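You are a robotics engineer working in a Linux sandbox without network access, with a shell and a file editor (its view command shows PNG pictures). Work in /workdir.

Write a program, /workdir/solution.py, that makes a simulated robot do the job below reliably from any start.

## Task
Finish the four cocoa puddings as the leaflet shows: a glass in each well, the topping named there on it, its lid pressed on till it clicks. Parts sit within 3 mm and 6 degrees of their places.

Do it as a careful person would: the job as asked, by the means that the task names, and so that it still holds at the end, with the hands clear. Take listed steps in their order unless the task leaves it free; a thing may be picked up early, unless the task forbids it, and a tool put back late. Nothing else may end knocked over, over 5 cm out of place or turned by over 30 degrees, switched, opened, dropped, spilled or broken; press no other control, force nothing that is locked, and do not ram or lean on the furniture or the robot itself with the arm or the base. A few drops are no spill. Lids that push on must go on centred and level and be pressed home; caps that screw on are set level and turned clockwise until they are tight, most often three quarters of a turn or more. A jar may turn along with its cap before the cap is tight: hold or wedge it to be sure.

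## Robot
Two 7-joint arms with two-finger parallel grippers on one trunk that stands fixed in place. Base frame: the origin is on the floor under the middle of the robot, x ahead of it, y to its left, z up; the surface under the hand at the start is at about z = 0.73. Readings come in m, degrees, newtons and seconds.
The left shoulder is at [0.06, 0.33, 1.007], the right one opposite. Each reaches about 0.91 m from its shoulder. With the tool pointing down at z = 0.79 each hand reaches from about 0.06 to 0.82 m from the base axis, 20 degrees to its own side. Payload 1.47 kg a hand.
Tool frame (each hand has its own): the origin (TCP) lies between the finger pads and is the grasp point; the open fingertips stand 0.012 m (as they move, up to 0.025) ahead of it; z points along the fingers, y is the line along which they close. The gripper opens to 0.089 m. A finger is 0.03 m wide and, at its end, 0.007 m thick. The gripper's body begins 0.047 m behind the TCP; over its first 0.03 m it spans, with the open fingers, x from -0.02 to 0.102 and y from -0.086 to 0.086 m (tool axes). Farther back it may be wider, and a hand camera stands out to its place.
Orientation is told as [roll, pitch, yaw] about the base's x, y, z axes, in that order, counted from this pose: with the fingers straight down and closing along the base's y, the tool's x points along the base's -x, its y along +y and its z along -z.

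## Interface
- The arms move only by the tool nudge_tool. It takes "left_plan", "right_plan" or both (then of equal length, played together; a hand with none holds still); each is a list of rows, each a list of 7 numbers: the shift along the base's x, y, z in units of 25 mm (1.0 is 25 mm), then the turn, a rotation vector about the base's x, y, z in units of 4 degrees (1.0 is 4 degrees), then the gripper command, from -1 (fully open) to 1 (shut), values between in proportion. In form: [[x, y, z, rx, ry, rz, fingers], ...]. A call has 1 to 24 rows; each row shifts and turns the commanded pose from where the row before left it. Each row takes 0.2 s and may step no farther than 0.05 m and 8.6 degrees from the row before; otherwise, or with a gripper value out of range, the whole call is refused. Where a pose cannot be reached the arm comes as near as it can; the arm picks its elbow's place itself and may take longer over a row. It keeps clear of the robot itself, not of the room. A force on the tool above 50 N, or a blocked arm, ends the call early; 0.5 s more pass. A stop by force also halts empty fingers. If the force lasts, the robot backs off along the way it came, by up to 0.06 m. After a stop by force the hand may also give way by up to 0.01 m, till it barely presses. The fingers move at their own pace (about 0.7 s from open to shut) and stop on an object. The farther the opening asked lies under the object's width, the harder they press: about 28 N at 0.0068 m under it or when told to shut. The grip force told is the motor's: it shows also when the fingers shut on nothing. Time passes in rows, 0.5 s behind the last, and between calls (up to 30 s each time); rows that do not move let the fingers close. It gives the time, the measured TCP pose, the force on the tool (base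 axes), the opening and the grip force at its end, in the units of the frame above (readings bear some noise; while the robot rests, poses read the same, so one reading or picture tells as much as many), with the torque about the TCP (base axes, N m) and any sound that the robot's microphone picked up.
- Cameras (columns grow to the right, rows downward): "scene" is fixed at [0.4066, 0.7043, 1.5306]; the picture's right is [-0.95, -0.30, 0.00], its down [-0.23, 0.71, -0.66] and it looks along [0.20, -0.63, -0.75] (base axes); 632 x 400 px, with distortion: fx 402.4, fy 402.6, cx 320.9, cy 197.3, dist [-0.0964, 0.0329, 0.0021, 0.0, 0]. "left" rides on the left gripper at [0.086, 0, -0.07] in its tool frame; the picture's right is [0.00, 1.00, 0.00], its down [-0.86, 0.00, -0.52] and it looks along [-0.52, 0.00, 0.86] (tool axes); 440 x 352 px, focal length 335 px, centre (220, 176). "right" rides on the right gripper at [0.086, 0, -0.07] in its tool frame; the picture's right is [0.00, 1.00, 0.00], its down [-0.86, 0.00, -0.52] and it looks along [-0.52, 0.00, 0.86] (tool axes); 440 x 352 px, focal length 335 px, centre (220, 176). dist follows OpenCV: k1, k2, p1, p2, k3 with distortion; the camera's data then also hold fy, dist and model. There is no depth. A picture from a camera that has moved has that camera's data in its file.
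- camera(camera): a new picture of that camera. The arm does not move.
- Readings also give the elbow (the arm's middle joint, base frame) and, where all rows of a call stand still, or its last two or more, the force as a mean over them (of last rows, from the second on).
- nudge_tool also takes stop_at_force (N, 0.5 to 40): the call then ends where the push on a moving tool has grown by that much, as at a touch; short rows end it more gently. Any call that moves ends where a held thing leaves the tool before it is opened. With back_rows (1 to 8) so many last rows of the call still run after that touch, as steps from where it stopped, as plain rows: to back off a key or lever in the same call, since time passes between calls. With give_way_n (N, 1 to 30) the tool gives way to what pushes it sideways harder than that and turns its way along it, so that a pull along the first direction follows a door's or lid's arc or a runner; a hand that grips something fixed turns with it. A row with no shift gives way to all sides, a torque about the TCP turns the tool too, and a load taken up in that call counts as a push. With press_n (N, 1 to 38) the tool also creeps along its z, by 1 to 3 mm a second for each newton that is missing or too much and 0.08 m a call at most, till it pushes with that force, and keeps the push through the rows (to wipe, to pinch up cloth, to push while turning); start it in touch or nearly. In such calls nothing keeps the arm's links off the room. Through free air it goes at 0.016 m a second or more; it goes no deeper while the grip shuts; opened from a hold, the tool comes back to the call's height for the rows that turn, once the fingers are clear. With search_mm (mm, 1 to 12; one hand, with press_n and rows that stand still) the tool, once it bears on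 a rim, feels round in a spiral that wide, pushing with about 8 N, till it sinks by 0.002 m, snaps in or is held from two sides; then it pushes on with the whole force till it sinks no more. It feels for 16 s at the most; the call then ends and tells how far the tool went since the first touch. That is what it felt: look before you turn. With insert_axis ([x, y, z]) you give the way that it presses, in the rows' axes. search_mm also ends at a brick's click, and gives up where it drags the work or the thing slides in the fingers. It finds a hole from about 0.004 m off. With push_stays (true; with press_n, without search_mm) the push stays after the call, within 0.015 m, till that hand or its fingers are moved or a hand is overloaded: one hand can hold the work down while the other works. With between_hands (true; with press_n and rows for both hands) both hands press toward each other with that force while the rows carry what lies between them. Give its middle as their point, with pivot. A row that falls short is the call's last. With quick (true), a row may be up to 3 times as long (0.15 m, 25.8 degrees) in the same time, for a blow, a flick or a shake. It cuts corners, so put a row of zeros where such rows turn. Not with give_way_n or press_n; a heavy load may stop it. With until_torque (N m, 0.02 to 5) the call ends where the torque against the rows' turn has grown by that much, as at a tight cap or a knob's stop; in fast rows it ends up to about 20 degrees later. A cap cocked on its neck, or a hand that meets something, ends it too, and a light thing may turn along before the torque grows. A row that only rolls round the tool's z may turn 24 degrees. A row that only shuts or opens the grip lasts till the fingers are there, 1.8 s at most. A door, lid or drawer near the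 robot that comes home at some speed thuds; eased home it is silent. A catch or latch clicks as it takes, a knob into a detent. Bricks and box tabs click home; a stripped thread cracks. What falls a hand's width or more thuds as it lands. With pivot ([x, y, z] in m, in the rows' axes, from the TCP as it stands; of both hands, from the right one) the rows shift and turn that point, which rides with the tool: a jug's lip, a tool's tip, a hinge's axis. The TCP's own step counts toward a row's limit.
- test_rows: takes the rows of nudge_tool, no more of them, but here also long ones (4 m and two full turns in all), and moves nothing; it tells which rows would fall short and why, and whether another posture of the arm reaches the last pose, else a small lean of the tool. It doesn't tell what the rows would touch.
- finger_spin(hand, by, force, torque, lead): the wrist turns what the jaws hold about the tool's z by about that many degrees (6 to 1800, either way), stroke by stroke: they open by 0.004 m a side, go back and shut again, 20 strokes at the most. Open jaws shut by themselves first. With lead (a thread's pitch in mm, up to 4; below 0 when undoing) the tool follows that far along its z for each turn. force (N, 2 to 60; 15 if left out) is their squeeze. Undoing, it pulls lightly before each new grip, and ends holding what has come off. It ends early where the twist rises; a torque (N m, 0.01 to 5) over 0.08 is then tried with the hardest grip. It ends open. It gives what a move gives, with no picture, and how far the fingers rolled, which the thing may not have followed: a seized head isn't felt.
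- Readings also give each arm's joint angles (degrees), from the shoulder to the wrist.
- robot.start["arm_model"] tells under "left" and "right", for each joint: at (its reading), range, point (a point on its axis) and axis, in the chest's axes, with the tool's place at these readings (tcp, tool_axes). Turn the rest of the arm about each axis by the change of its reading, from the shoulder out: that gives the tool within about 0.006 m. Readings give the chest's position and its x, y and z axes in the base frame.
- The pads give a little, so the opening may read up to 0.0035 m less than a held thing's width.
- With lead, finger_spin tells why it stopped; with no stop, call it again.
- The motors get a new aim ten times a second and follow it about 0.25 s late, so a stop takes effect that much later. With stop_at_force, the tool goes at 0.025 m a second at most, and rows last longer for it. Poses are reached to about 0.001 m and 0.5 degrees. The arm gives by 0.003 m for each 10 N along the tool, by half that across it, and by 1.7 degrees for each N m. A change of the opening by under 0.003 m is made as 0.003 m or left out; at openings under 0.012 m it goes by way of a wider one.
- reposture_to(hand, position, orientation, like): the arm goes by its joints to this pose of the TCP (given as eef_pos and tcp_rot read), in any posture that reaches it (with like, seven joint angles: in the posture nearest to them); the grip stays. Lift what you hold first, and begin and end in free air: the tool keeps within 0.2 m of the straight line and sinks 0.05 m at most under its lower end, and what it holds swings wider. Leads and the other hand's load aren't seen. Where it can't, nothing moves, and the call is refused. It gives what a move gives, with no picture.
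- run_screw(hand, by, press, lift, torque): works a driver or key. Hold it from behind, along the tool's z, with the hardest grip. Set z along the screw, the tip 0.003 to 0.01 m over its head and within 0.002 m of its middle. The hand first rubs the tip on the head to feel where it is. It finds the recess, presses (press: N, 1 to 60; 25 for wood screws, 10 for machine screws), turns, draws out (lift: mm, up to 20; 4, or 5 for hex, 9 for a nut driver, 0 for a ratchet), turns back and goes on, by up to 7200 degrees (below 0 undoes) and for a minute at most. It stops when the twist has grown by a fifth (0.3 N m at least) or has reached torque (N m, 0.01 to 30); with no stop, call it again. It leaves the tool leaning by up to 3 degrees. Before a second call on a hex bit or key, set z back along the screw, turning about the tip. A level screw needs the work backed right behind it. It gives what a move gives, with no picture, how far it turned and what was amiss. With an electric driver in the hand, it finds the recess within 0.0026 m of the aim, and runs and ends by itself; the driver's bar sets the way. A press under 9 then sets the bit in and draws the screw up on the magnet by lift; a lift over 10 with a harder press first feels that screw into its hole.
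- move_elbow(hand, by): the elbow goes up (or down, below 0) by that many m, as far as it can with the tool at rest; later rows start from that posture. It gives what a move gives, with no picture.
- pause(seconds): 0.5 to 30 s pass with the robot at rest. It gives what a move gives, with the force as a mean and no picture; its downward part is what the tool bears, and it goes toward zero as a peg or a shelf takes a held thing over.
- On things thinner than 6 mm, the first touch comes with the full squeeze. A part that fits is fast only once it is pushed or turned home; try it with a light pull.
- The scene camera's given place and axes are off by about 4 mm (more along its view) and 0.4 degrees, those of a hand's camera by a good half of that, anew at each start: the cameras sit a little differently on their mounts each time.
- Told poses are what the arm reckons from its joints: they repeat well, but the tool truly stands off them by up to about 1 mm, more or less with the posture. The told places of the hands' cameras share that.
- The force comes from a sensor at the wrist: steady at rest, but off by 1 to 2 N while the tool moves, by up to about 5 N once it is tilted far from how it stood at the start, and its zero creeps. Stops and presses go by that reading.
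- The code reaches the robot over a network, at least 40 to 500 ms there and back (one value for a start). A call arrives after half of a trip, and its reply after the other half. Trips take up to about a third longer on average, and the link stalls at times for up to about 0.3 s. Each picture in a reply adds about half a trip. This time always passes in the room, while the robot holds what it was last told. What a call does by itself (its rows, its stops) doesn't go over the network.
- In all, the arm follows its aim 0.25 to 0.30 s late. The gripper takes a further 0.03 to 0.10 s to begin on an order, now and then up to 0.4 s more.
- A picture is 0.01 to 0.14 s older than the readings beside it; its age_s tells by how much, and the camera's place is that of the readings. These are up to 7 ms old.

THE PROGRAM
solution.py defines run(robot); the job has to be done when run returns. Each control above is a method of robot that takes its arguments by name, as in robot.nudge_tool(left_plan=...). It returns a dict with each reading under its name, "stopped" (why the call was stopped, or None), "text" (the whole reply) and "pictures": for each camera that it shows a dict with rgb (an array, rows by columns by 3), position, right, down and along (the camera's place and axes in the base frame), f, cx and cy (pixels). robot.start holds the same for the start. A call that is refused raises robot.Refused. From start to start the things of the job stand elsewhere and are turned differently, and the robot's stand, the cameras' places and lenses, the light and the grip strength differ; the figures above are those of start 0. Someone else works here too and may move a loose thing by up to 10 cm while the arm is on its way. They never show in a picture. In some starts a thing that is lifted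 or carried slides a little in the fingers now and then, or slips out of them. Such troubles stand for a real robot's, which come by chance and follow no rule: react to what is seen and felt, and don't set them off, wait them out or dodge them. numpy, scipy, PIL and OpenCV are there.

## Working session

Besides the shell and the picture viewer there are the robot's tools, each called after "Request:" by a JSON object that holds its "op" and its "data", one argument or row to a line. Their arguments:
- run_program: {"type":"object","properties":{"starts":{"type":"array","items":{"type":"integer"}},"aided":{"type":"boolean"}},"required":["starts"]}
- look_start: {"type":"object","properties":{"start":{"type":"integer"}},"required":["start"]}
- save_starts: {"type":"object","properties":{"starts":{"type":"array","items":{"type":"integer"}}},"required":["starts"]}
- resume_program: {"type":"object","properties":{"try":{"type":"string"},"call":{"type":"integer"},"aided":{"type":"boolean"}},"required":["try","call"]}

Start 0 reads:
time: 0.0
left_eef_pos: [0.4269, 0.1785, 1.0033]
left_tcp_rot: [0.0, 0.0, 0.0]
left_contact_force: [0.0, 0.0, 0.0]
left_torque: [0.0, 0.0, 0.0]
left_width: 0.0888
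left_grip_force: 0.0
left_joint angles: [38.7, -15.8, -14.7, 126.7, -4.2, 68.6, -153.9]
left_elbow: [0.0441, 0.36, 1.303]
right_eef_pos: [0.4297, -0.1716, 1.0225]
right_tcp_rot: [-0.2, 0.0, 0.1]
right_contact_force: [0.0, 0.0, 0.0]
right_torque: [0.0, 0.0, 0.0]
right_width: 0.0888
right_grip_force: 0.1
right_joint angles: [82.4, -24.7, -50.1, 122.2, -19.6, 75.1, -139.8]
right_elbow: [0.0879, -0.4259, 1.287]
chest position: [-0.0002, 0.0, 1.007]
chest axes: [[1.0, 0.0004, 0.0], [-0.0004, 1.0, 0.0], [0.0, 0.0, 1.0]]
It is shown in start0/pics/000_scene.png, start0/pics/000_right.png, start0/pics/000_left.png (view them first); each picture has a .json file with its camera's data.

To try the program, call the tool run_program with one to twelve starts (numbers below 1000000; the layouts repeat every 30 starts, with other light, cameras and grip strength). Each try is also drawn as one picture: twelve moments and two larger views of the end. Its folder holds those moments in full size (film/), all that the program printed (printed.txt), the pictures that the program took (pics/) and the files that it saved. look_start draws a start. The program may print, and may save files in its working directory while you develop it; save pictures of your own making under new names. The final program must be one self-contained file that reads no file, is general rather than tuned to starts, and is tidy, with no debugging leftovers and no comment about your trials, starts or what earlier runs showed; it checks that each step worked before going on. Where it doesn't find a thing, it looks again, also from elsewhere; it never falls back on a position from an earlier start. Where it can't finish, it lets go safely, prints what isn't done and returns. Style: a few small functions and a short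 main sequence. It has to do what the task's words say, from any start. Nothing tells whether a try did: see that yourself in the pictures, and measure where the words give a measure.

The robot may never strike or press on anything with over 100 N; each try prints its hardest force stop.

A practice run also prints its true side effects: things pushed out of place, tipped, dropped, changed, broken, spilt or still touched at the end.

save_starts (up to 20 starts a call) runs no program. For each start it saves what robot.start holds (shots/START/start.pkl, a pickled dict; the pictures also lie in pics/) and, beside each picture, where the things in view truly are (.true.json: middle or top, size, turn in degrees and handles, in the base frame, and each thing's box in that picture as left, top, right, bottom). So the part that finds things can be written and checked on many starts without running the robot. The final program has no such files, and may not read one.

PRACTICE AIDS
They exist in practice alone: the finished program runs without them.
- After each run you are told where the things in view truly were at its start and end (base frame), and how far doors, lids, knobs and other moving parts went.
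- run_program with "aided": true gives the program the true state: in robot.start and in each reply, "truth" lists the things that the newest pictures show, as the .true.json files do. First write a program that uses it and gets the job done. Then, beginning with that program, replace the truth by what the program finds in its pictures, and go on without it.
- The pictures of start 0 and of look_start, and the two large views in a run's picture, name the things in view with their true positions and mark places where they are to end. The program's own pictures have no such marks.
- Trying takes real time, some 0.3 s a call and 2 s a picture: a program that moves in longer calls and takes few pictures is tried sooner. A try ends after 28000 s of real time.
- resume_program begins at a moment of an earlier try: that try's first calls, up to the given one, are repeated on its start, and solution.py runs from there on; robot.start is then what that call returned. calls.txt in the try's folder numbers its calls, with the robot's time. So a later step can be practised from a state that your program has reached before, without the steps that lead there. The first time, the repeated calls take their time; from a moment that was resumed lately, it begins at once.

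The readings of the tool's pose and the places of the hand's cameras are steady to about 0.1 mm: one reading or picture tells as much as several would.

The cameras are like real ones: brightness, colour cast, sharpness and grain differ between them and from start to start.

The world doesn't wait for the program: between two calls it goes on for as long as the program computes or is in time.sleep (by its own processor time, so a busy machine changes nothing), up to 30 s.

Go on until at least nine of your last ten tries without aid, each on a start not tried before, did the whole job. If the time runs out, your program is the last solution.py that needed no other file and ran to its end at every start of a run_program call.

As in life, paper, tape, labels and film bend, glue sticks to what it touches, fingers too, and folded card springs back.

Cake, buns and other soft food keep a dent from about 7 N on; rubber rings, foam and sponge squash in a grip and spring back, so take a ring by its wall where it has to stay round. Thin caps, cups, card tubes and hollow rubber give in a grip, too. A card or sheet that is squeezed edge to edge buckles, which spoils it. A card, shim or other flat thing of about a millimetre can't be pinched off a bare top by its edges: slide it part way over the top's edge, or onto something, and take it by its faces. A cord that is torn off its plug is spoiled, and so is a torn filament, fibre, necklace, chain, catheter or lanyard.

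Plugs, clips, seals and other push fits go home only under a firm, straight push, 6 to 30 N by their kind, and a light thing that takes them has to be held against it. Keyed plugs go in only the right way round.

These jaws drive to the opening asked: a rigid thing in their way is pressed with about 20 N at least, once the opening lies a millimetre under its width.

```bash
cd /workdir; ls -laR . | head -50; cat start0/pics/*.json; python3 --version; nproc; free -g
```

```text
.:
total 16
drwxr-xr-x  4 agent agent 4096 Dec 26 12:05 .
drwxr-xr-x 22 root  root  4096 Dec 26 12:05 ..
drwxr-xr-x  2 agent agent 4096 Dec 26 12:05 pics
drwxr-xr-x  3 agent agent 4096 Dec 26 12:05 start0

./pics:
total 8
drwxr-xr-x 2 agent agent 4096 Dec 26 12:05 .
drwxr-xr-x 4 agent agent 4096 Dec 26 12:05 ..

./start0:
total 12
drwxr-xr-x 3 agent agent 4096 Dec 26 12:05 .
drwxr-xr-x 4 agent agent 4096 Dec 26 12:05 ..
drwxr-xr-x 2 agent agent 4096 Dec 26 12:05 pics

./start0/pics:
total 788
drwxr-xr-x 2 agent agent   4096 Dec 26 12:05 .
drwxr-xr-x 3 agent agent   4096 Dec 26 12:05 ..
-rw-r--r-- 1 agent agent    191 Jan  1  1970 000_left.json
-rw-r--r-- 1 agent agent 230293 Jan  1  1970 000_left.png
-rw-r--r-- 1 agent agent    198 Jan  1  1970 000_right.json
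-rw-r--r-- 1 agent agent 194634 Jan  1  1970 000_right.png
-rw-r--r-- 1 agent agent    274 Jan  1  1970 000_scene.json
-rw-r--r-- 1 agent agent 354647 Jan  1  1970 000_scene.png
{"position": [0.3401, 0.179, 1.0738], "right": [-0.0014, 1.0, -0.0008], "down": [0.8559, 0.0016, 0.5172], "along": [0.5172, 0.0, -0.8559], "f": 334.6, "cx": 220.0, "cy": 176.0, "age_s": 0.08}{"position": [0.3438, -0.1717, 1.0921], "right": [-0.0027, 1.0, -0.0043], "down": [0.8557, 0.0046, 0.5175], "along": [0.5175, -0.0022, -0.8557], "f": 334.6, "cx": 220.0, "cy": 176.0, "age_s": 0.099}{"position": [0.4066, 0.7043, 1.5306], "right": [-0.9535, -0.3013, 0.0], "down": [-0.2254, 0.7133, -0.6636], "along": [0.1999, -0.6328, -0.7481], "f": 402.4, "cx": 320.9, "cy": 197.3, "fy": 402.6, "dist": [-0.0964, 0.0329, 0.0021, 0.0, 0], "model": "radial", "age_s": 0.103}Python 3.13.15
2
               total        used        free      shared  buff/cache   available
Mem:               3           0           3           0           0           3
Swap:              0           0           0
```

View /workdir/start0/pics/000_scene.png

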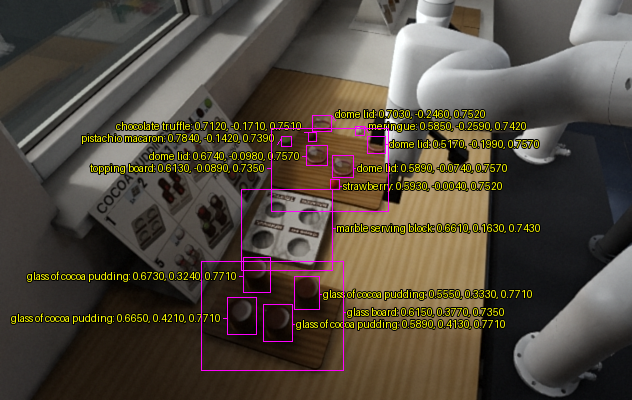

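View /workdir/start0/pics/000_right.png

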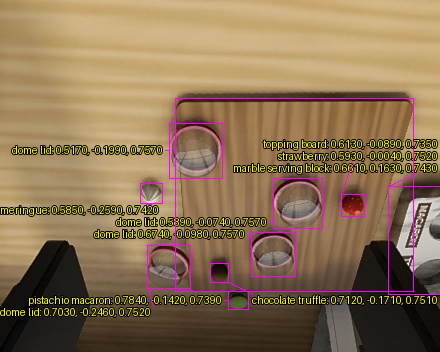

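View /workdir/start0/pics/000_left.png

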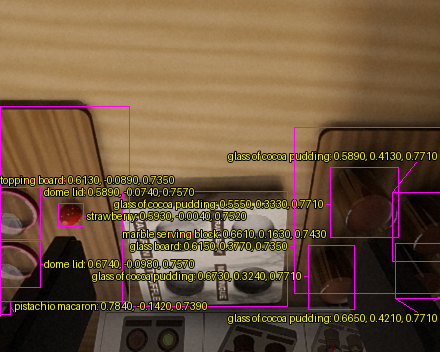

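Request:
{"op": "save_starts", "data": {
  "starts": [0,1,2,3,4,5,6,7,8,9,10,11,12,13,14,15,16,17,18,19]
}}

```text
shots/0: start.pkl, pics/000_scene.true.json, pics/000_right.true.json, pics/000_left.true.json
shots/1: start.pkl, pics/000_scene.true.json, pics/000_right.true.json, pics/000_left.true.json
shots/2: start.pkl, pics/000_scene.true.json, pics/000_right.true.json, pics/000_left.true.json
shots/3: start.pkl, pics/000_scene.true.json, pics/000_right.true.json, pics/000_left.true.json
shots/4: start.pkl, pics/000_scene.true.json, pics/000_right.true.json, pics/000_left.true.json
shots/5: start.pkl, pics/000_scene.true.json, pics/000_right.true.json, pics/000_left.true.json
shots/6: start.pkl, pics/000_scene.true.json, pics/000_right.true.json, pics/000_left.true.json
shots/7: start.pkl, pics/000_scene.true.json, pics/000_right.true.json, pics/000_left.true.json
shots/8: start.pkl, pics/000_scene.true.json, pics/000_right.true.json, pics/000_left.true.json
shots/9: start.pkl, pics/000_scene.true.json, pics/000_right.true.json, pics/000_left.true.json
shots/10: start.pkl, pics/000_scene.true.json, pics/000_right.true.json, pics/000_left.true.json
shots/11: start.pkl, pics/000_scene.true.json, pics/000_right.true.json, pics/000_left.true.json
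shots/12: start.pkl, pics/000_scene.true.json, pics/000_right.true.json, pics/000_left.true.json
shots/13: start.pkl, pics/000_scene.true.json, pics/000_right.true.json, pics/000_left.true.json
shots/14: start.pkl, pics/000_scene.true.json, pics/000_right.true.json, pics/000_left.true.json
shots/15: start.pkl, pics/000_scene.true.json, pics/000_right.true.json, pics/000_left.true.json
shots/16: start.pkl, pics/000_scene.true.json, pics/000_right.true.json, pics/000_left.true.json
shots/17: start.pkl, pics/000_scene.true.json, pics/000_right.true.json, pics/000_left.true.json
shots/18: start.pkl, pics/000_scene.true.json, pics/000_right.true.json, pics/000_left.true.json
shots/19: start.pkl, pics/000_scene.true.json, pics/000_right.true.json, pics/000_left.true.json
```

Request:
{"op": "look_start", "data": {
  "start": 1
}}

```text
time: 0.0
left_eef_pos: [0.3879, 0.0563, 1.084]
left_tcp_rot: [0.1, 0.1, 0.0]
left_contact_force: [0.0, 0.0, 0.0]
left_torque: [0.0, 0.0, 0.0]
left_width: 0.0888
left_grip_force: 0.1
left_joint angles: [30.7, -9.9, 8.3, 108.3, 1.4, 81.7, -141.4]
left_elbow: [0.0568, 0.3229, 1.305]
right_eef_pos: [0.4487, -0.3744, 1.0021]
right_tcp_rot: [0.0, 0.0, 0.0]
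right_contact_force: [0.0, 0.0, 0.0]
right_torque: [0.0, 0.0, 0.0]
right_width: 0.0888
right_grip_force: 0.1
right_joint angles: [-57.5, -23.8, 44.3, 127.3, 17.3, 71.1, 158.4]
right_elbow: [0.046, -0.2398, 1.29]
chest position: [-0.0, -0.0, 1.0071]
chest axes: [[1.0, 0.0, 0.0], [0.0, 1.0, 0.0], [0.0, 0.0, 1.0]]
pictures: runs/002_start1/pics/000_scene.png, runs/002_start1/pics/000_right.png, runs/002_start1/pics/000_left.png
```

```bash
cd /workdir; ls shots/0 shots/0/pics; python3 -c "
import json
d=json.load(open('shots/0/pics/000_scene.true.json'))
print(type(d))
for t in (d if isinstance(d,list) else d.items()): print(t)
import pickle
s=pickle.load(open('shots/0/start.pkl','rb'))
for k,v in s.items():
    if k!='pictures': print(k, v)
print({k:{a:(b if a!='rgb' else b.shape) for a,b in v.items()} for k,v in s['pictures'].items()})
"; pip list 2>/dev/null
```

```text
shots/0:
pics
start.pkl

shots/0/pics:
000_left.json
000_left.png
000_left.true.json
000_right.json
000_right.png
000_right.true.json
000_scene.json
000_scene.png
000_scene.true.json
<class 'dict'>
('time_s', 0.0)
('things', [{'name': 'marble serving block', 'centre': [0.661, 0.163, 0.743], 'size': [0.176, 0.196, 0.026], 'yaw': 3.0, 'tilt': 0, 'foot_top_z': [0.73, 0.756], 'box': [241, 189, 332, 270]}, {'name': 'glass of cocoa pudding', 'centre': [0.589, 0.413, 0.771], 'size': [0.052, 0.052, 0.062], 'yaw': 24.0, 'tilt': 0, 'foot_top_z': [0.74, 0.802], 'box': [263, 304, 292, 341]}, {'name': 'strawberry', 'centre': [0.593, -0.004, 0.752], 'size': [0.026, 0.026, 0.024], 'yaw': -166.0, 'tilt': 0, 'foot_top_z': [0.74, 0.764], 'box': [330, 179, 339, 189]}, {'name': 'glass of cocoa pudding', 'centre': [0.555, 0.333, 0.771], 'size': [0.052, 0.052, 0.062], 'yaw': -90.0, 'tilt': 0, 'foot_top_z': [0.74, 0.802], 'box':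 [294, 276, 319, 309]}, {'name': 'meringue', 'centre': [0.585, -0.259, 0.742], 'size': [0.025, 0.025, 0.024], 'yaw': 141.0, 'tilt': 0, 'foot_top_z': [0.73, 0.754], 'box': [355, 126, 364, 135]}, {'name': 'glass of cocoa pudding', 'centre': [0.665, 0.421, 0.771], 'size': [0.052, 0.052, 0.062], 'yaw': -90.0, 'tilt': 0, 'foot_top_z': [0.74, 0.802], 'box': [227, 297, 256, 334]}, {'name': 'pistachio macaron', 'centre': [0.784, -0.142, 0.739], 'size': [0.03, 0.03, 0.018], 'yaw': 2.0, 'tilt': 0, 'foot_top_z': [0.73, 0.748], 'box': [281, 136, 291, 146]}, {'name': 'glass of cocoa pudding', 'centre': [0.673, 0.324, 0.771], 'size': [0.052, 0.052, 0.062], 'yaw': -136.0, 'tilt': 0, 'foot_top_z': [0.74, 0.802], 'box': [243, 257, 270, 292]}, {'name': 'chocolate truffle', 'centre': [0.712, -0.171, 0.751], 'size': [0.026, 0.026, 0.022], 'yaw': 111.0, 'tilt': 0, 'foot_top_z': [0.74, 0.762], 'box': [308, 132, 316, 141]}, {'name': 'dome lid', 'centre': [0.589, -0.074, 0.757], 'size': [0.059, 0.059, 0.034], 'yaw': 177.0, 'tilt': 0, 'foot_top_z': [0.74, 0.773], 'box': [332, 155, 353, 177]}, {'name': 'dome lid', 'centre': [0.674, -0.098, 0.757], 'size': [0.059, 0.059, 0.034], 'yaw': 156.0, 'tilt': 0, 'foot_top_z': [0.74, 0.773], 'box': [306, 145, 327, 165]}, {'name': 'dome lid', 'centre': [0.703, -0.246, 0.752], 'size': [0.059, 0.059, 0.034], 'yaw': 130.0, 'tilt': 11, 'foot_top_z': [0.728, 0.776], 'box': [312, 115, 331, 131]}, {'name': 'dome lid', 'centre': [0.517, -0.199, 0.757], 'size': [0.059, 0.059, 0.034], 'yaw': -15.0, 'tilt': 0, 'foot_top_z': [0.74, 0.773], 'box': [367, 136, 385, 153]}, {'name': 'topping board', 'centre': [0.613, -0.089, 0.735], 'size': [0.26, 0.3, 0.01], 'yaw': -90.0, 'tilt': 0, 'foot_top_z': [0.73, 0.74], 'box': [271, 128, 388, 211]}, {'name': 'glass board', 'centre':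 [0.615, 0.377, 0.735], 'size': [0.18, 0.26, 0.01], 'yaw': -90.0, 'tilt': 0, 'foot_top_z': [0.73, 0.74], 'box': [201, 261, 343, 370]}])
stopped None
text time: 0.0
left_eef_pos: [0.4269, 0.1785, 1.0033]
left_tcp_rot: [0.0, 0.0, 0.0]
left_contact_force: [0.0, 0.0, 0.0]
left_torque: [0.0, 0.0, 0.0]
left_width: 0.0888
left_grip_force: 0.0
left_joint angles: [38.7, -15.8, -14.7, 126.7, -4.2, 68.6, -153.9]
left_elbow: [0.0441, 0.36, 1.303]
right_eef_pos: [0.4297, -0.1716, 1.0225]
right_tcp_rot: [-0.2, 0.0, 0.1]
right_contact_force: [0.0, 0.0, 0.0]
right_torque: [0.0, 0.0, 0.0]
right_width: 0.0888
right_grip_force: 0.1
right_joint angles: [82.4, -24.7, -50.1, 122.2, -19.6, 75.1, -139.8]
right_elbow: [0.0879, -0.4259, 1.287]
chest position: [-0.0002, 0.0, 1.007]
chest axes: [[1.0, 0.0004, 0.0], [-0.0004, 1.0, 0.0], [0.0, 0.0, 1.0]]
time 0.0
left_eef_pos [0.4269, 0.1785, 1.0033]
left_tcp_rot [0.0, 0.0, 0.0]
left_contact_force [0.0, 0.0, 0.0]
left_torque [0.0, 0.0, 0.0]
left_width 0.0888
left_grip_force 0.0
left_joint angles [38.7, -15.8, -14.7, 126.7, -4.2, 68.6, -153.9]
left_elbow [0.0441, 0.36, 1.303]
right_eef_pos [0.4297, -0.1716, 1.0225]
right_tcp_rot [-0.2, 0.0, 0.1]
right_contact_force [0.0, 0.0, 0.0]
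right_torque [0.0, 0.0, 0.0]
right_width 0.0888
right_grip_force 0.1
right_joint angles [82.4, -24.7, -50.1, 122.2, -19.6, 75.1, -139.8]
right_elbow [0.0879, -0.4259, 1.287]
chest position [-0.0002, 0.0, 1.007]
chest axes [[1.0, 0.0004, 0.0], [-0.0004, 1.0, 0.0], [0.0, 0.0, 1.0]]
arm_model {'left': {'at': [38.72, -15.76, -14.7, 126.66, -4.24, 68.63, -153.87], 'range': [[-175.0, 175.0], [-116.0, 118.0], [-175.0, 175.0], [-3.0, 181.0], [-175.0, 175.0], [-95.0, 178.0], [-175.0, 175.0]], 'point': [[0.06, 0.33, 0.0], [0.06, 0.33, 0.0], [-0.0021, 0.3798, 0.282], [0.0444, 0.3596, 0.2958], [0.3586, 0.212, 0.2431], [0.3586, 0.212, 0.2431], [0.4269, 0.1786, 0.1462]], 'axis': [[0.0, 0.0, -1.0], [0.6255, 0.7802, 0.0], [0.212, -0.1699, -0.9624], [0.4146, 0.9074, -0.0689], [-0.8365, 0.4098, 0.3639], [0.4399, 0.898, -0.0001], [-0.0004, 0.0003, 1.0]], 'slides': [False, False, False, False, False, False, False], 'tcp': [0.427, 0.1785, -0.0036], 'tool_axes': [[-1.0, -0.0005, -0.0004], [-0.0005, 1.0, -0.0003], [0.0004, -0.0003, -1.0]]}, 'right': {'at': [82.42, -24.66, -50.13, 122.24, -19.56, 75.13, -139.83], 'range': [[-175.0, 175.0], [-116.0, 118.0], [-175.0, 175.0], [-3.0, 181.0], [-175.0, 175.0], [-95.0, 178.0], [-175.0, 175.0]], 'point': [[0.06, -0.33, 0.0], [0.06, -0.33, 0.0], [0.0439, -0.4512, 0.2663], [0.0879, -0.4262, 0.2803], [0.3716, -0.22, 0.2624], [0.3716, -0.22, 0.2624], [0.4296, -0.1713, 0.1652]], 'axis': [[0.0, 0.0, 1.0], [-0.9913, 0.1319, 0.0], [-0.055, -0.4136, 0.9088], [-0.5435, 0.7759, 0.3202], [0.7378, 0.6236, -0.2586], [-0.6462, 0.7632, -0.0034], [0.0006, -0.0039, -1.0]], 'slides': [False, False, False, False, False, False, False], 'tcp': [0.4297, -0.1719, 0.0154], 'tool_axes': [[-1.0, -0.0015, -0.0006], [-0.0015, 1.0, -0.0039], [0.0006, -0.0039, -1.0]]}}
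{'scene': {'position': array([0.4066, 0.7043, 1.5306]), 'right': array([-0.9535, -0.3013,  0.    ]), 'down': array([-0.2254,  0.7133, -0.6636]), 'along': array([ 0.1999, -0.6328, -0.7481]), 'f': 402.4, 'cx': 320.9, 'cy': 197.3, 'fy': 402.6, 'dist': array([-0.0964,  0.0329,  0.0021,  0.    ,  0.    ]), 'model': 'radial', 'age_s': 0.103, 'rgb': (400, 632, 3)}, 'right': {'position': array([ 0.3438, -0.1717,  1.0921]), 'right': array([-0.0027,  1.    , -0.0043]), 'down': array([0.8557, 0.0046, 0.5175]), 'along': array([ 0.5175, -0.0022, -0.8557]), 'f': 334.6, 'cx': 220.0, 'cy': 176.0, 'age_s': 0.099, 'rgb': (352, 440, 3)}, 'left': {'position': array([0.3401, 0.179 , 1.0738]), 'right': array([-1.4e-03,  1.0e+00, -8.0e-04]), 'down': array([0.8559, 0.0016, 0.5172]), 'along': array([ 0.5172,  0.    , -0.8559]), 'f': 334.6, 'cx': 220.0, 'cy': 176.0, 'age_s': 0.08, 'rgb': (352, 440, 3)}}
```

Request:
{"op": "save_starts", "data": {
  "starts": [20,21,22,23,24,25,26,27,28,29]
}}

```text
shots/20: start.pkl, pics/000_scene.true.json, pics/000_right.true.json, pics/000_left.true.json
shots/21: start.pkl, pics/000_scene.true.json, pics/000_right.true.json, pics/000_left.true.json
shots/22: start.pkl, pics/000_scene.true.json, pics/000_right.true.json, pics/000_left.true.json
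shots/23: start.pkl, pics/000_scene.true.json, pics/000_right.true.json, pics/000_left.true.json
shots/24: start.pkl, pics/000_scene.true.json, pics/000_right.true.json, pics/000_left.true.json
shots/25: start.pkl, pics/000_scene.true.json, pics/000_right.true.json, pics/000_left.true.json
shots/26: start.pkl, pics/000_scene.true.json, pics/000_right.true.json, pics/000_left.true.json
shots/27: start.pkl, pics/000_scene.true.json, pics/000_right.true.json, pics/000_left.true.json
shots/28: start.pkl, pics/000_scene.true.json, pics/000_right.true.json, pics/000_left.true.json
shots/29: start.pkl, pics/000_scene.true.json, pics/000_right.true.json, pics/000_left.true.json
```

View /workdir/runs/002_start1/pics/000_scene.png

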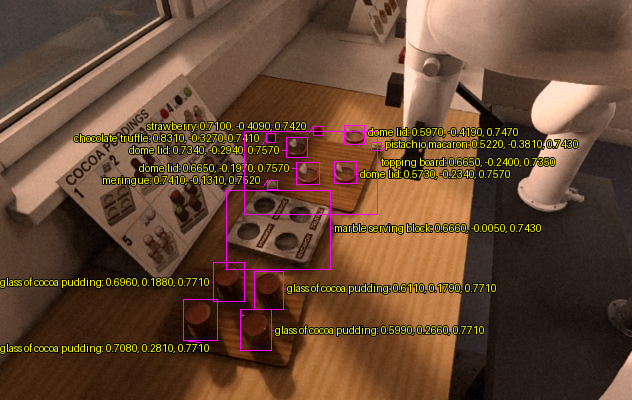

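```bash
cd /workdir; mkdir -p dev; cat > dev/layouts.py <<'E'
import json,pickle,numpy as np
for s in range(30):
    th={}
    T=[]
    for c in ['scene','left','right']:
        for t in json.load(open(f'shots/{s}/pics/000_{c}.true.json'))['things']:
            k=(t['name'],tuple(t['centre']))
            if k not in th: th[k]=t
    st=pickle.load(open(f'shots/{s}/start.pkl','rb'))
    print('START',s,st['left_eef_pos'],st['right_eef_pos'],st['pictures']['scene']['position'], st['chest position'])
    short={'marble serving block':'BLK','glass of cocoa pudding':'G','dome lid':'L','topping board':'TB','glass board':'GB'}
    out=[]
    for k,t in sorted(th.items()):
        n=short.get(t['name'],t['name'][:5])
        c=t['centre']
        e=f"{n}({c[0]:.3f},{c[1]:.3f},{t['foot_top_z'][0]:.3f}"+(f",y{t['yaw']:.0f}" if n in('BLK','TB','GB') else '')+(f",T{t['tilt']}" if t['tilt'] else '')+")"
        out.append(e)
    print('  ',' '.join(out))
E
python3 dev/layouts.py
```

```text
START 0 [0.4269, 0.1785, 1.0033] [0.4297, -0.1716, 1.0225] [0.4066 0.7043 1.5306] [-0.0002, 0.0, 1.007]
   choco(0.712,-0.171,0.740) L(0.517,-0.199,0.740) L(0.589,-0.074,0.740) L(0.674,-0.098,0.740) L(0.703,-0.246,0.728,T11) GB(0.615,0.377,0.730,y-90) G(0.555,0.333,0.740) G(0.589,0.413,0.740) G(0.665,0.421,0.740) G(0.673,0.324,0.740) BLK(0.661,0.163,0.730,y3) merin(0.585,-0.259,0.730) pista(0.784,-0.142,0.730) straw(0.593,-0.004,0.740) TB(0.613,-0.089,0.730,y-90)
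START 1 [0.3879, 0.0563, 1.084] [0.4487, -0.3744, 1.0021] [0.3684 0.5763 1.4806] [-0.0, -0.0, 1.0071]
   choco(0.831,-0.327,0.730) L(0.573,-0.234,0.740) L(0.597,-0.419,0.730) L(0.665,-0.197,0.740) L(0.734,-0.294,0.740) G(0.599,0.266,0.740) G(0.611,0.179,0.740) G(0.696,0.188,0.740) G(0.708,0.281,0.740) BLK(0.666,-0.005,0.730,y-90) merin(0.741,-0.131,0.740) pista(0.522,-0.381,0.726,T34) straw(0.710,-0.409,0.730) TB(0.665,-0.240,0.730,y-90)
START 2 [0.4219, 0.1909, 1.0746] [0.4393, -0.144, 1.0022] [0.0864 1.2355 1.9197] [0.0, 0.0, 1.0071]
   choco(0.508,-0.322,0.730) L(0.615,-0.097,0.740) L(0.631,-0.214,0.740) L(0.680,-0.308,0.730) L(0.730,-0.098,0.740) GB(0.606,0.330,0.730,y-95) G(0.550,0.380,0.740) G(0.580,0.290,0.740) G(0.637,0.375,0.740) G(0.651,0.282,0.740) BLK(0.632,0.119,0.730,y-90) merin(0.453,-0.096,0.727,T37) pista(0.656,-0.015,0.740) straw(0.518,-0.244,0.740) TB(0.615,-0.140,0.730,y-90)
START 3 [0.5269, 0.2321, 0.9937] [0.3765, -0.1097, 1.0756] [0.1786 0.6761 1.4676] [0.0, 0.0001, 1.0069]
   choco(0.662,0.013,0.740) L(0.540,-0.158,0.740) L(0.619,-0.266,0.730) L(0.633,-0.048,0.740) L(0.768,-0.232,0.729,T12) GB(0.610,0.377,0.730,y-89) G(0.550,0.420,0.740) G(0.551,0.332,0.740) G(0.629,0.339,0.740) G(0.660,0.421,0.740) BLK(0.617,0.159,0.730,y-90) merin(0.527,-0.005,0.740) pista(0.751,-0.078,0.740) puddi(0.888,0.210,0.730) straw(0.430,-0.044,0.721,T139) TB(0.611,-0.101,0.730,y-94)
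START 4 [0.4224, 0.1888, 1.0748] [0.4262, -0.1804, 1.0302] [0.2514 0.7875 1.3525] [0.0001, 0.0, 1.007]
   choco(0.509,-0.264,0.730) L(0.604,-0.040,0.740) L(0.664,-0.154,0.740) L(0.785,-0.208,0.729,T11) L(0.804,-0.114,0.730) GB(0.615,0.377,0.730,y-90) G(0.555,0.333,0.740) G(0.555,0.421,0.740) G(0.657,0.326,0.740) G(0.682,0.407,0.740) BLK(0.659,0.164,0.730,y3) merin(0.517,-0.116,0.740) pista(0.646,-0.244,0.730) straw(0.441,-0.050,0.730) TB(0.615,-0.090,0.730,y-90)
START 5 [0.4385, 0.1476, 1.0031] [0.3528, -0.6034, 1.0808] [0.4082 0.7265 1.5031] [-0.0, 0.0002, 1.0069]
   choco(0.828,-0.248,0.730) L(0.643,-0.305,0.730) L(0.646,-0.200,0.740) L(0.665,-0.097,0.740) L(0.765,-0.044,0.740) GB(0.654,0.333,0.730,y-93) G(0.592,0.292,0.740) G(0.596,0.380,0.740) G(0.705,0.375,0.740) G(0.725,0.281,0.740) BLK(0.676,0.114,0.730,y-89) merin(0.636,-0.028,0.740) pista(0.560,-0.124,0.740) straw(0.755,-0.304,0.730)
START 6 [0.4185, 0.1982, 1.0822] [0.4446, -0.1285, 0.9834] [0.149  1.0063 1.6358] [0.0001, 0.0001, 1.007]
   choco(0.516,-0.241,0.730) L(0.506,-0.122,0.740) L(0.615,-0.048,0.740) L(0.674,-0.134,0.740) L(0.792,-0.165,0.729,T11) GB(0.604,0.380,0.730,y-94) G(0.541,0.341,0.740) G(0.547,0.429,0.740) G(0.650,0.333,0.740) G(0.657,0.421,0.740) BLK(0.615,0.165,0.730,y-90) merin(0.604,0.052,0.726,T38) pista(0.562,-0.245,0.730) straw(0.723,-0.247,0.721,T112) TB(0.615,-0.090,0.730,y-90)
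START 7 [0.4625, 0.6534, 1.0067] [0.5615, -0.3202, 1.0246] [0.39   0.7771 1.6458] [0.0001, -0.0, 1.007]
   choco(0.586,-0.113,0.740) L(0.634,-0.206,0.740) L(0.714,-0.315,0.730) L(0.715,-0.202,0.740) L(0.829,-0.242,0.740) G(0.658,0.290,0.740) G(0.663,0.377,0.740) G(0.773,0.371,0.740) G(0.780,0.279,0.740) BLK(0.715,0.115,0.730,y-90) merin(0.850,0.071,0.730) pista(0.621,-0.299,0.730) straw(0.713,-0.019,0.740) TB(0.715,-0.140,0.730,y-90)
START 8 [0.4279, 0.1764, 1.0234] [0.3275, -0.6289, 1.0548] [ 0.1659 -0.2902  2.2062] [0.0001, 0.0001, 1.0071]
   choco(0.640,-0.344,0.730) L(0.577,-0.165,0.740) L(0.663,-0.093,0.740) L(0.675,-0.196,0.740) L(0.714,-0.290,0.740) GB(0.631,0.272,0.730,y-92) G(0.572,0.318,0.740) G(0.582,0.226,0.740) G(0.682,0.314,0.740) G(0.688,0.226,0.740) BLK(0.647,0.059,0.730,y-88) merin(0.513,-0.359,0.730) pista(0.784,-0.248,0.730) straw(0.500,-0.235,0.740)
START 9 [0.416, 0.2027, 1.016] [0.4325, -0.1644, 0.9971] [0.4234 0.7781 1.3653] [-0.0001, 0.0001, 1.0072]
   choco(0.834,-0.181,0.730) L(0.661,-0.107,0.740) L(0.665,-0.202,0.740) L(0.750,-0.288,0.727,T13) L(0.758,-0.127,0.740) GB(0.662,0.327,0.730,y-94) G(0.599,0.287,0.740) G(0.605,0.374,0.740) G(0.674,0.351,0.740) G(0.709,0.279,0.740) BLK(0.714,0.113,0.730,y-93) merin(0.489,-0.115,0.730) pista(0.600,-0.310,0.730) straw(0.773,-0.025,0.740) TB(0.665,-0.140,0.730,y-90)
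START 10 [0.4469, 0.122, 1.0586] [0.4701, -0.2391, 0.9811] [0.3035 0.6165 1.4524] [-0.0, 0.0001, 1.007]
   choco(0.475,-0.160,0.740) L(0.602,-0.242,0.740) L(0.603,-0.347,0.729,T11) L(0.696,-0.237,0.740) L(0.716,-0.337,0.728,T13) GB(0.625,0.267,0.730,y-90) G(0.565,0.311,0.740) G(0.566,0.223,0.740) G(0.675,0.312,0.740) G(0.676,0.224,0.740) BLK(0.615,0.065,0.730,y-90) merin(0.794,-0.287,0.730) pista(0.662,-0.049,0.725,T35) straw(0.511,-0.352,0.730) TB(0.615,-0.190,0.730,y-90)
START 11 [0.4774, 0.2409, 1.012] [0.3649, -0.1419, 1.0772] [0.3546 0.8722 1.4053] [0.0, -0.0001, 1.0069]
   choco(0.472,-0.009,0.740) L(0.615,0.003,0.740) L(0.630,-0.082,0.740) L(0.748,-0.191,0.729,T12) L(0.754,-0.088,0.740) GB(0.610,0.435,0.730,y-90) G(0.560,0.479,0.740) G(0.585,0.387,0.740) G(0.660,0.391,0.740) G(0.660,0.479,0.740) BLK(0.645,0.208,0.730,y-90) merin(0.624,0.075,0.740) pista(0.592,-0.205,0.730) puddi(0.878,0.192,0.730) straw(0.515,-0.150,0.740) TB(0.615,-0.040,0.730,y-90)
START 12 [0.4455, 0.1246, 1.0147] [0.5731, -0.3047, 0.9974] [-0.1239  1.16    1.7393] [-0.0001, -0.0, 1.0068]
   choco(0.672,-0.132,0.740) L(0.643,-0.294,0.740) L(0.665,-0.198,0.740) L(0.671,-0.415,0.730) L(0.761,-0.273,0.740) GB(0.665,0.234,0.730,y-92) G(0.597,0.182,0.740) G(0.606,0.280,0.740) G(0.713,0.188,0.740) G(0.716,0.275,0.740) BLK(0.679,0.012,0.730,y-94) merin(0.493,-0.211,0.730) pista(0.540,-0.308,0.740) straw(0.555,-0.384,0.730) TB(0.665,-0.240,0.730,y-90)
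START 13 [0.4452, 0.1262, 1.027] [0.4167, -0.2659, 1.0848] [ 0.2632 -1.0425  1.5827] [0.0002, 0.0, 1.0071]
   choco(0.561,-0.320,0.740) L(0.665,-0.302,0.740) L(0.665,-0.197,0.740) L(0.764,-0.330,0.740) L(0.765,-0.197,0.740) GB(0.681,0.221,0.730,y-90) G(0.621,0.264,0.740) G(0.647,0.184,0.740) G(0.702,0.262,0.740) G(0.731,0.177,0.740) BLK(0.665,0.015,0.730,y-90) merin(0.793,-0.074,0.717,T122) pista(0.506,-0.221,0.724,T40) straw(0.641,-0.386,0.730) TB(0.665,-0.240,0.730,y-90)
START 14 [0.4477, 0.1162, 0.9867] [0.4741, -0.3433, 1.0064] [0.4167 0.6346 1.4115] [-0.0, -0.0001, 1.0071]
   choco(0.758,-0.163,0.740) L(0.615,-0.302,0.740) L(0.654,-0.217,0.740) L(0.712,-0.392,0.729,T12) L(0.801,-0.263,0.730) GB(0.624,0.224,0.730,y-89) G(0.564,0.267,0.740) G(0.565,0.179,0.740) G(0.674,0.269,0.740) G(0.675,0.181,0.740) BLK(0.664,0.011,0.730,y-83) merin(0.523,-0.201,0.740) pista(0.570,-0.392,0.730) straw(0.625,-0.144,0.740) TB(0.615,-0.240,0.730,y-90)
START 15 [0.4057, 0.2227, 1.0848] [0.4333, -0.1631, 1.058] [0.425  0.7711 1.4439] [0.0001, 0.0001, 1.007]
   choco(0.636,0.063,0.722,T142) L(0.645,-0.057,0.740) L(0.654,-0.133,0.740) L(0.700,-0.259,0.729,T10) L(0.731,-0.010,0.740) G(0.607,0.328,0.740) G(0.616,0.407,0.740) G(0.692,0.326,0.740) G(0.719,0.414,0.740) BLK(0.698,0.171,0.730,y-88) merin(0.554,-0.010,0.740) pista(0.530,-0.060,0.740) straw(0.782,-0.124,0.740) TB(0.645,-0.100,0.730,y-90)
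START 16 [0.44, 0.1431, 1.0648] [0.4277, -0.2777, 1.0617] [0.3492 0.6329 1.4097] [-0.0002, 0.0, 1.0071]
   choco(0.745,-0.030,0.730) L(0.522,-0.364,0.730) L(0.594,-0.238,0.740) L(0.615,-0.147,0.740) L(0.734,-0.114,0.740) GB(0.625,0.268,0.730,y-90) G(0.566,0.224,0.740) G(0.595,0.294,0.740) G(0.675,0.313,0.740) G(0.676,0.225,0.740) BLK(0.615,0.065,0.730,y-90) merin(0.621,-0.061,0.740) pista(0.705,-0.341,0.730) straw(0.632,-0.334,0.730) TB(0.615,-0.190,0.730,y-90)
START 17 [0.4226, 0.1891, 1.0851] [0.5696, -0.2857, 0.9993] [0.2107 1.0108 1.5612] [-0.0003, -0.0, 1.0071]
   choco(0.513,-0.322,0.730) L(0.596,-0.196,0.740) L(0.615,-0.097,0.740) L(0.734,-0.072,0.740) L(0.800,-0.184,0.730) GB(0.609,0.332,0.730,y-91) G(0.548,0.290,0.740) G(0.560,0.362,0.740) G(0.658,0.288,0.740) G(0.660,0.376,0.740) BLK(0.623,0.121,0.730,y-90) merin(0.764,0.137,0.730) pista(0.524,-0.279,0.723,T40) straw(0.597,-0.019,0.740) TB(0.615,-0.140,0.730,y-90)
START 18 [0.4091, 0.2162, 1.0839] [0.4351, -0.1575, 1.0028] [0.3793 0.5923 1.5328] [-0.0, -0.0, 1.0071]
   choco(0.778,-0.261,0.730) L(0.534,-0.322,0.730) L(0.641,-0.103,0.740) L(0.689,-0.203,0.740) L(0.807,-0.189,0.730) GB(0.614,0.330,0.730,y-88) G(0.542,0.295,0.740) G(0.553,0.372,0.740) G(0.636,0.278,0.740) G(0.683,0.367,0.740) BLK(0.639,0.113,0.730,y-90) merin(0.722,-0.126,0.740) pista(0.680,-0.024,0.740) straw(0.749,-0.031,0.740) TB(0.615,-0.140,0.730,y-90)
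START 19 [0.4496, 0.1093, 1.0395] [0.4443, -0.2507, 1.0792] [0.158  0.553  1.3931] [-0.0, 0.0001, 1.0069]
   choco(0.778,-0.294,0.730) L(0.615,-0.147,0.740) L(0.647,-0.354,0.730) L(0.654,-0.237,0.740) L(0.715,-0.147,0.740) GB(0.631,0.271,0.730,y-89) G(0.570,0.313,0.740) G(0.572,0.225,0.740) G(0.649,0.305,0.740) G(0.669,0.223,0.740) BLK(0.652,0.068,0.730,y-90) merin(0.745,-0.245,0.740) pista(0.814,-0.235,0.730) straw(0.620,-0.069,0.740) TB(0.615,-0.190,0.730,y-90)
START 20 [0.4514, 0.1007, 1.0427] [0.4379, -0.2254, 1.07] [0.3224 0.6629 1.3435] [-0.0001, -0.0, 1.007]
   choco(0.728,-0.224,0.740) L(0.537,-0.409,0.729,T11) L(0.610,-0.207,0.740) L(0.617,-0.312,0.740) L(0.763,-0.286,0.740) GB(0.621,0.234,0.730,y-88) G(0.560,0.276,0.740) G(0.594,0.199,0.740) G(0.670,0.279,0.740) G(0.672,0.191,0.740) BLK(0.627,0.015,0.730,y-87) merin(0.620,-0.412,0.717,T122) pista(0.521,-0.313,0.740) straw(0.735,-0.386,0.730) TB(0.613,-0.249,0.730,y-86)
START 21 [0.4487, 0.1141, 1.0048] [0.4062, -0.2208, 1.0846] [ 0.4203 -0.7366  1.3693] [-0.0, -0.0, 1.0068]
   choco(0.790,-0.115,0.740) L(0.581,-0.367,0.730) L(0.650,-0.258,0.740) L(0.681,-0.153,0.740) L(0.784,-0.295,0.740) GB(0.660,0.278,0.730,y-83) G(0.596,0.315,0.740) G(0.606,0.228,0.740) G(0.679,0.322,0.740) G(0.715,0.240,0.740) BLK(0.696,0.068,0.730,y-90) merin(0.662,0.220,0.740) pista(0.658,-0.355,0.730) straw(0.803,-0.223,0.740) TB(0.665,-0.190,0.730,y-90)
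START 22 [0.4441, 0.1316, 1.0259] [0.4142, -0.2704, 1.0221] [ 0.3553 -0.6601  1.4677] [0.0001, 0.0, 1.007]
   choco(0.653,-0.346,0.730) L(0.585,-0.246,0.740) L(0.615,-0.158,0.740) L(0.715,-0.159,0.740) L(0.781,-0.283,0.728,T13) GB(0.615,0.277,0.730,y-90) G(0.555,0.233,0.740) G(0.555,0.331,0.740) G(0.665,0.233,0.740) G(0.665,0.321,0.740) BLK(0.615,0.065,0.730,y-90) merin(0.672,-0.087,0.740) pista(0.578,-0.353,0.730) straw(0.724,-0.087,0.740) TB(0.614,-0.200,0.730,y-91)
START 23 [0.4089, 0.2162, 1.0848] [0.4314, -0.167, 1.0134] [0.3279 0.2916 1.7209] [-0.0, -0.0, 1.007]
   choco(0.714,-0.245,0.730) L(0.595,-0.047,0.740) L(0.611,-0.164,0.740) L(0.624,-0.263,0.730) L(0.709,0.007,0.740) GB(0.615,0.377,0.730,y-90) G(0.555,0.421,0.740) G(0.575,0.343,0.740) G(0.665,0.333,0.740) G(0.665,0.421,0.740) BLK(0.615,0.165,0.730,y-90) merin(0.466,-0.243,0.730) pista(0.596,0.017,0.740) straw(0.780,-0.083,0.730) TB(0.615,-0.090,0.730,y-90)
START 24 [0.4527, 0.0949, 0.9935] [0.3828, -0.2608, 1.0854] [0.0853 0.6628 1.3521] [-0.0, 0.0002, 1.0069]
   choco(0.755,-0.134,0.740) L(0.510,-0.235,0.740) L(0.615,-0.147,0.740) L(0.624,-0.259,0.740) L(0.806,-0.279,0.730) GB(0.603,0.279,0.730,y-93) G(0.541,0.238,0.740) G(0.545,0.326,0.740) G(0.625,0.319,0.740) G(0.651,0.232,0.740) BLK(0.630,0.066,0.730,y-90) merin(0.732,-0.193,0.740) pista(0.471,-0.358,0.730) straw(0.633,-0.078,0.740) TB(0.615,-0.190,0.730,y-90)
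START 25 [0.401, 0.2311, 1.0728] [0.4434, -0.1325, 1.0223] [0.4064 0.7437 1.4865] [0.0001, 0.0, 1.007]
   choco(0.668,-0.262,0.730) L(0.557,-0.133,0.740) L(0.653,-0.082,0.740) L(0.719,0.005,0.740) L(0.755,-0.178,0.740) GB(0.587,0.375,0.730,y-86) G(0.549,0.426,0.740) G(0.551,0.328,0.740) G(0.634,0.422,0.740) G(0.640,0.335,0.740) BLK(0.623,0.154,0.730,y-92) merin(0.619,-0.238,0.730) pista(0.595,0.017,0.740) straw(0.550,-0.244,0.730) TB(0.615,-0.090,0.730,y-90)
START 26 [0.5066, 0.2053, 0.9922] [0.4856, -0.2402, 1.0053] [0.205  1.0617 1.6153] [0.0002, 0.0001, 1.0068]
   choco(0.491,-0.180,0.740) L(0.564,-0.148,0.740) L(0.653,-0.203,0.740) L(0.746,-0.184,0.740) L(0.784,-0.274,0.728,T11) GB(0.608,0.328,0.730,y-92) G(0.550,0.375,0.740) G(0.560,0.278,0.740) G(0.656,0.283,0.740) G(0.660,0.370,0.740) BLK(0.615,0.115,0.730,y-90) merin(0.617,0.002,0.727,T39) pista(0.506,-0.280,0.724,T37) puddi(0.890,0.121,0.730) straw(0.758,0.021,0.730) TB(0.615,-0.140,0.730,y-90)
START 27 [0.4266, 0.1798, 1.0218] [0.377, -0.1067, 1.0755] [0.3151 0.8149 1.3867] [0.0002, -0.0001, 1.0071]
   choco(0.585,0.017,0.740) L(0.608,-0.160,0.740) L(0.615,-0.047,0.740) L(0.722,-0.017,0.740) L(0.788,-0.214,0.728,T11) GB(0.604,0.373,0.730,y-93) G(0.542,0.332,0.740) G(0.584,0.418,0.740) G(0.652,0.327,0.740) G(0.656,0.414,0.740) BLK(0.660,0.162,0.730,y-88) merin(0.447,-0.049,0.730) pista(0.550,-0.257,0.730) straw(0.632,0.012,0.740) TB(0.615,-0.090,0.730,y-90)
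START 28 [0.4514, 0.1029, 0.9754] [0.569, -0.3166, 0.9846] [0.0845 0.8998 1.5278] [-0.0, -0.0, 1.007]
   choco(0.778,-0.352,0.730) L(0.598,-0.393,0.728,T12) L(0.615,-0.302,0.740) L(0.615,-0.197,0.740) L(0.727,-0.221,0.740) GB(0.632,0.221,0.730,y-91) G(0.572,0.266,0.740) G(0.601,0.173,0.740) G(0.679,0.196,0.740) G(0.682,0.264,0.740) BLK(0.647,0.016,0.730,y-91) merin(0.667,-0.125,0.740) pista(0.500,-0.203,0.740) straw(0.523,-0.427,0.730) TB(0.615,-0.240,0.730,y-90)
START 29 [0.4345, 0.1602, 0.9982] [0.4247, -0.184, 1.0191] [0.4452 0.6325 1.6049] [0.0001, 0.0, 1.007]
   choco(0.775,0.031,0.740) L(0.687,-0.021,0.740) L(0.692,-0.118,0.740) L(0.733,-0.261,0.730) L(0.798,-0.157,0.740) GB(0.668,0.377,0.730,y-92) G(0.606,0.335,0.740) G(0.610,0.423,0.740) G(0.716,0.331,0.740) G(0.716,0.402,0.740) BLK(0.688,0.152,0.730,y-90) merin(0.576,-0.180,0.740) pista(0.560,-0.237,0.730) straw(0.645,-0.246,0.730) TB(0.665,-0.090,0.730,y-90)
```

```bash
cd /workdir; python3 -c "
import cv2,numpy as np
ims=[cv2.imread(f'shots/{s}/pics/000_scene.png') for s in range(9)]
cv2.imwrite('dev/m.png',np.vstack([np.hstack(ims[i*3:i*3+3]) for i in range(3)]))
"
```

```text
(no output)
```

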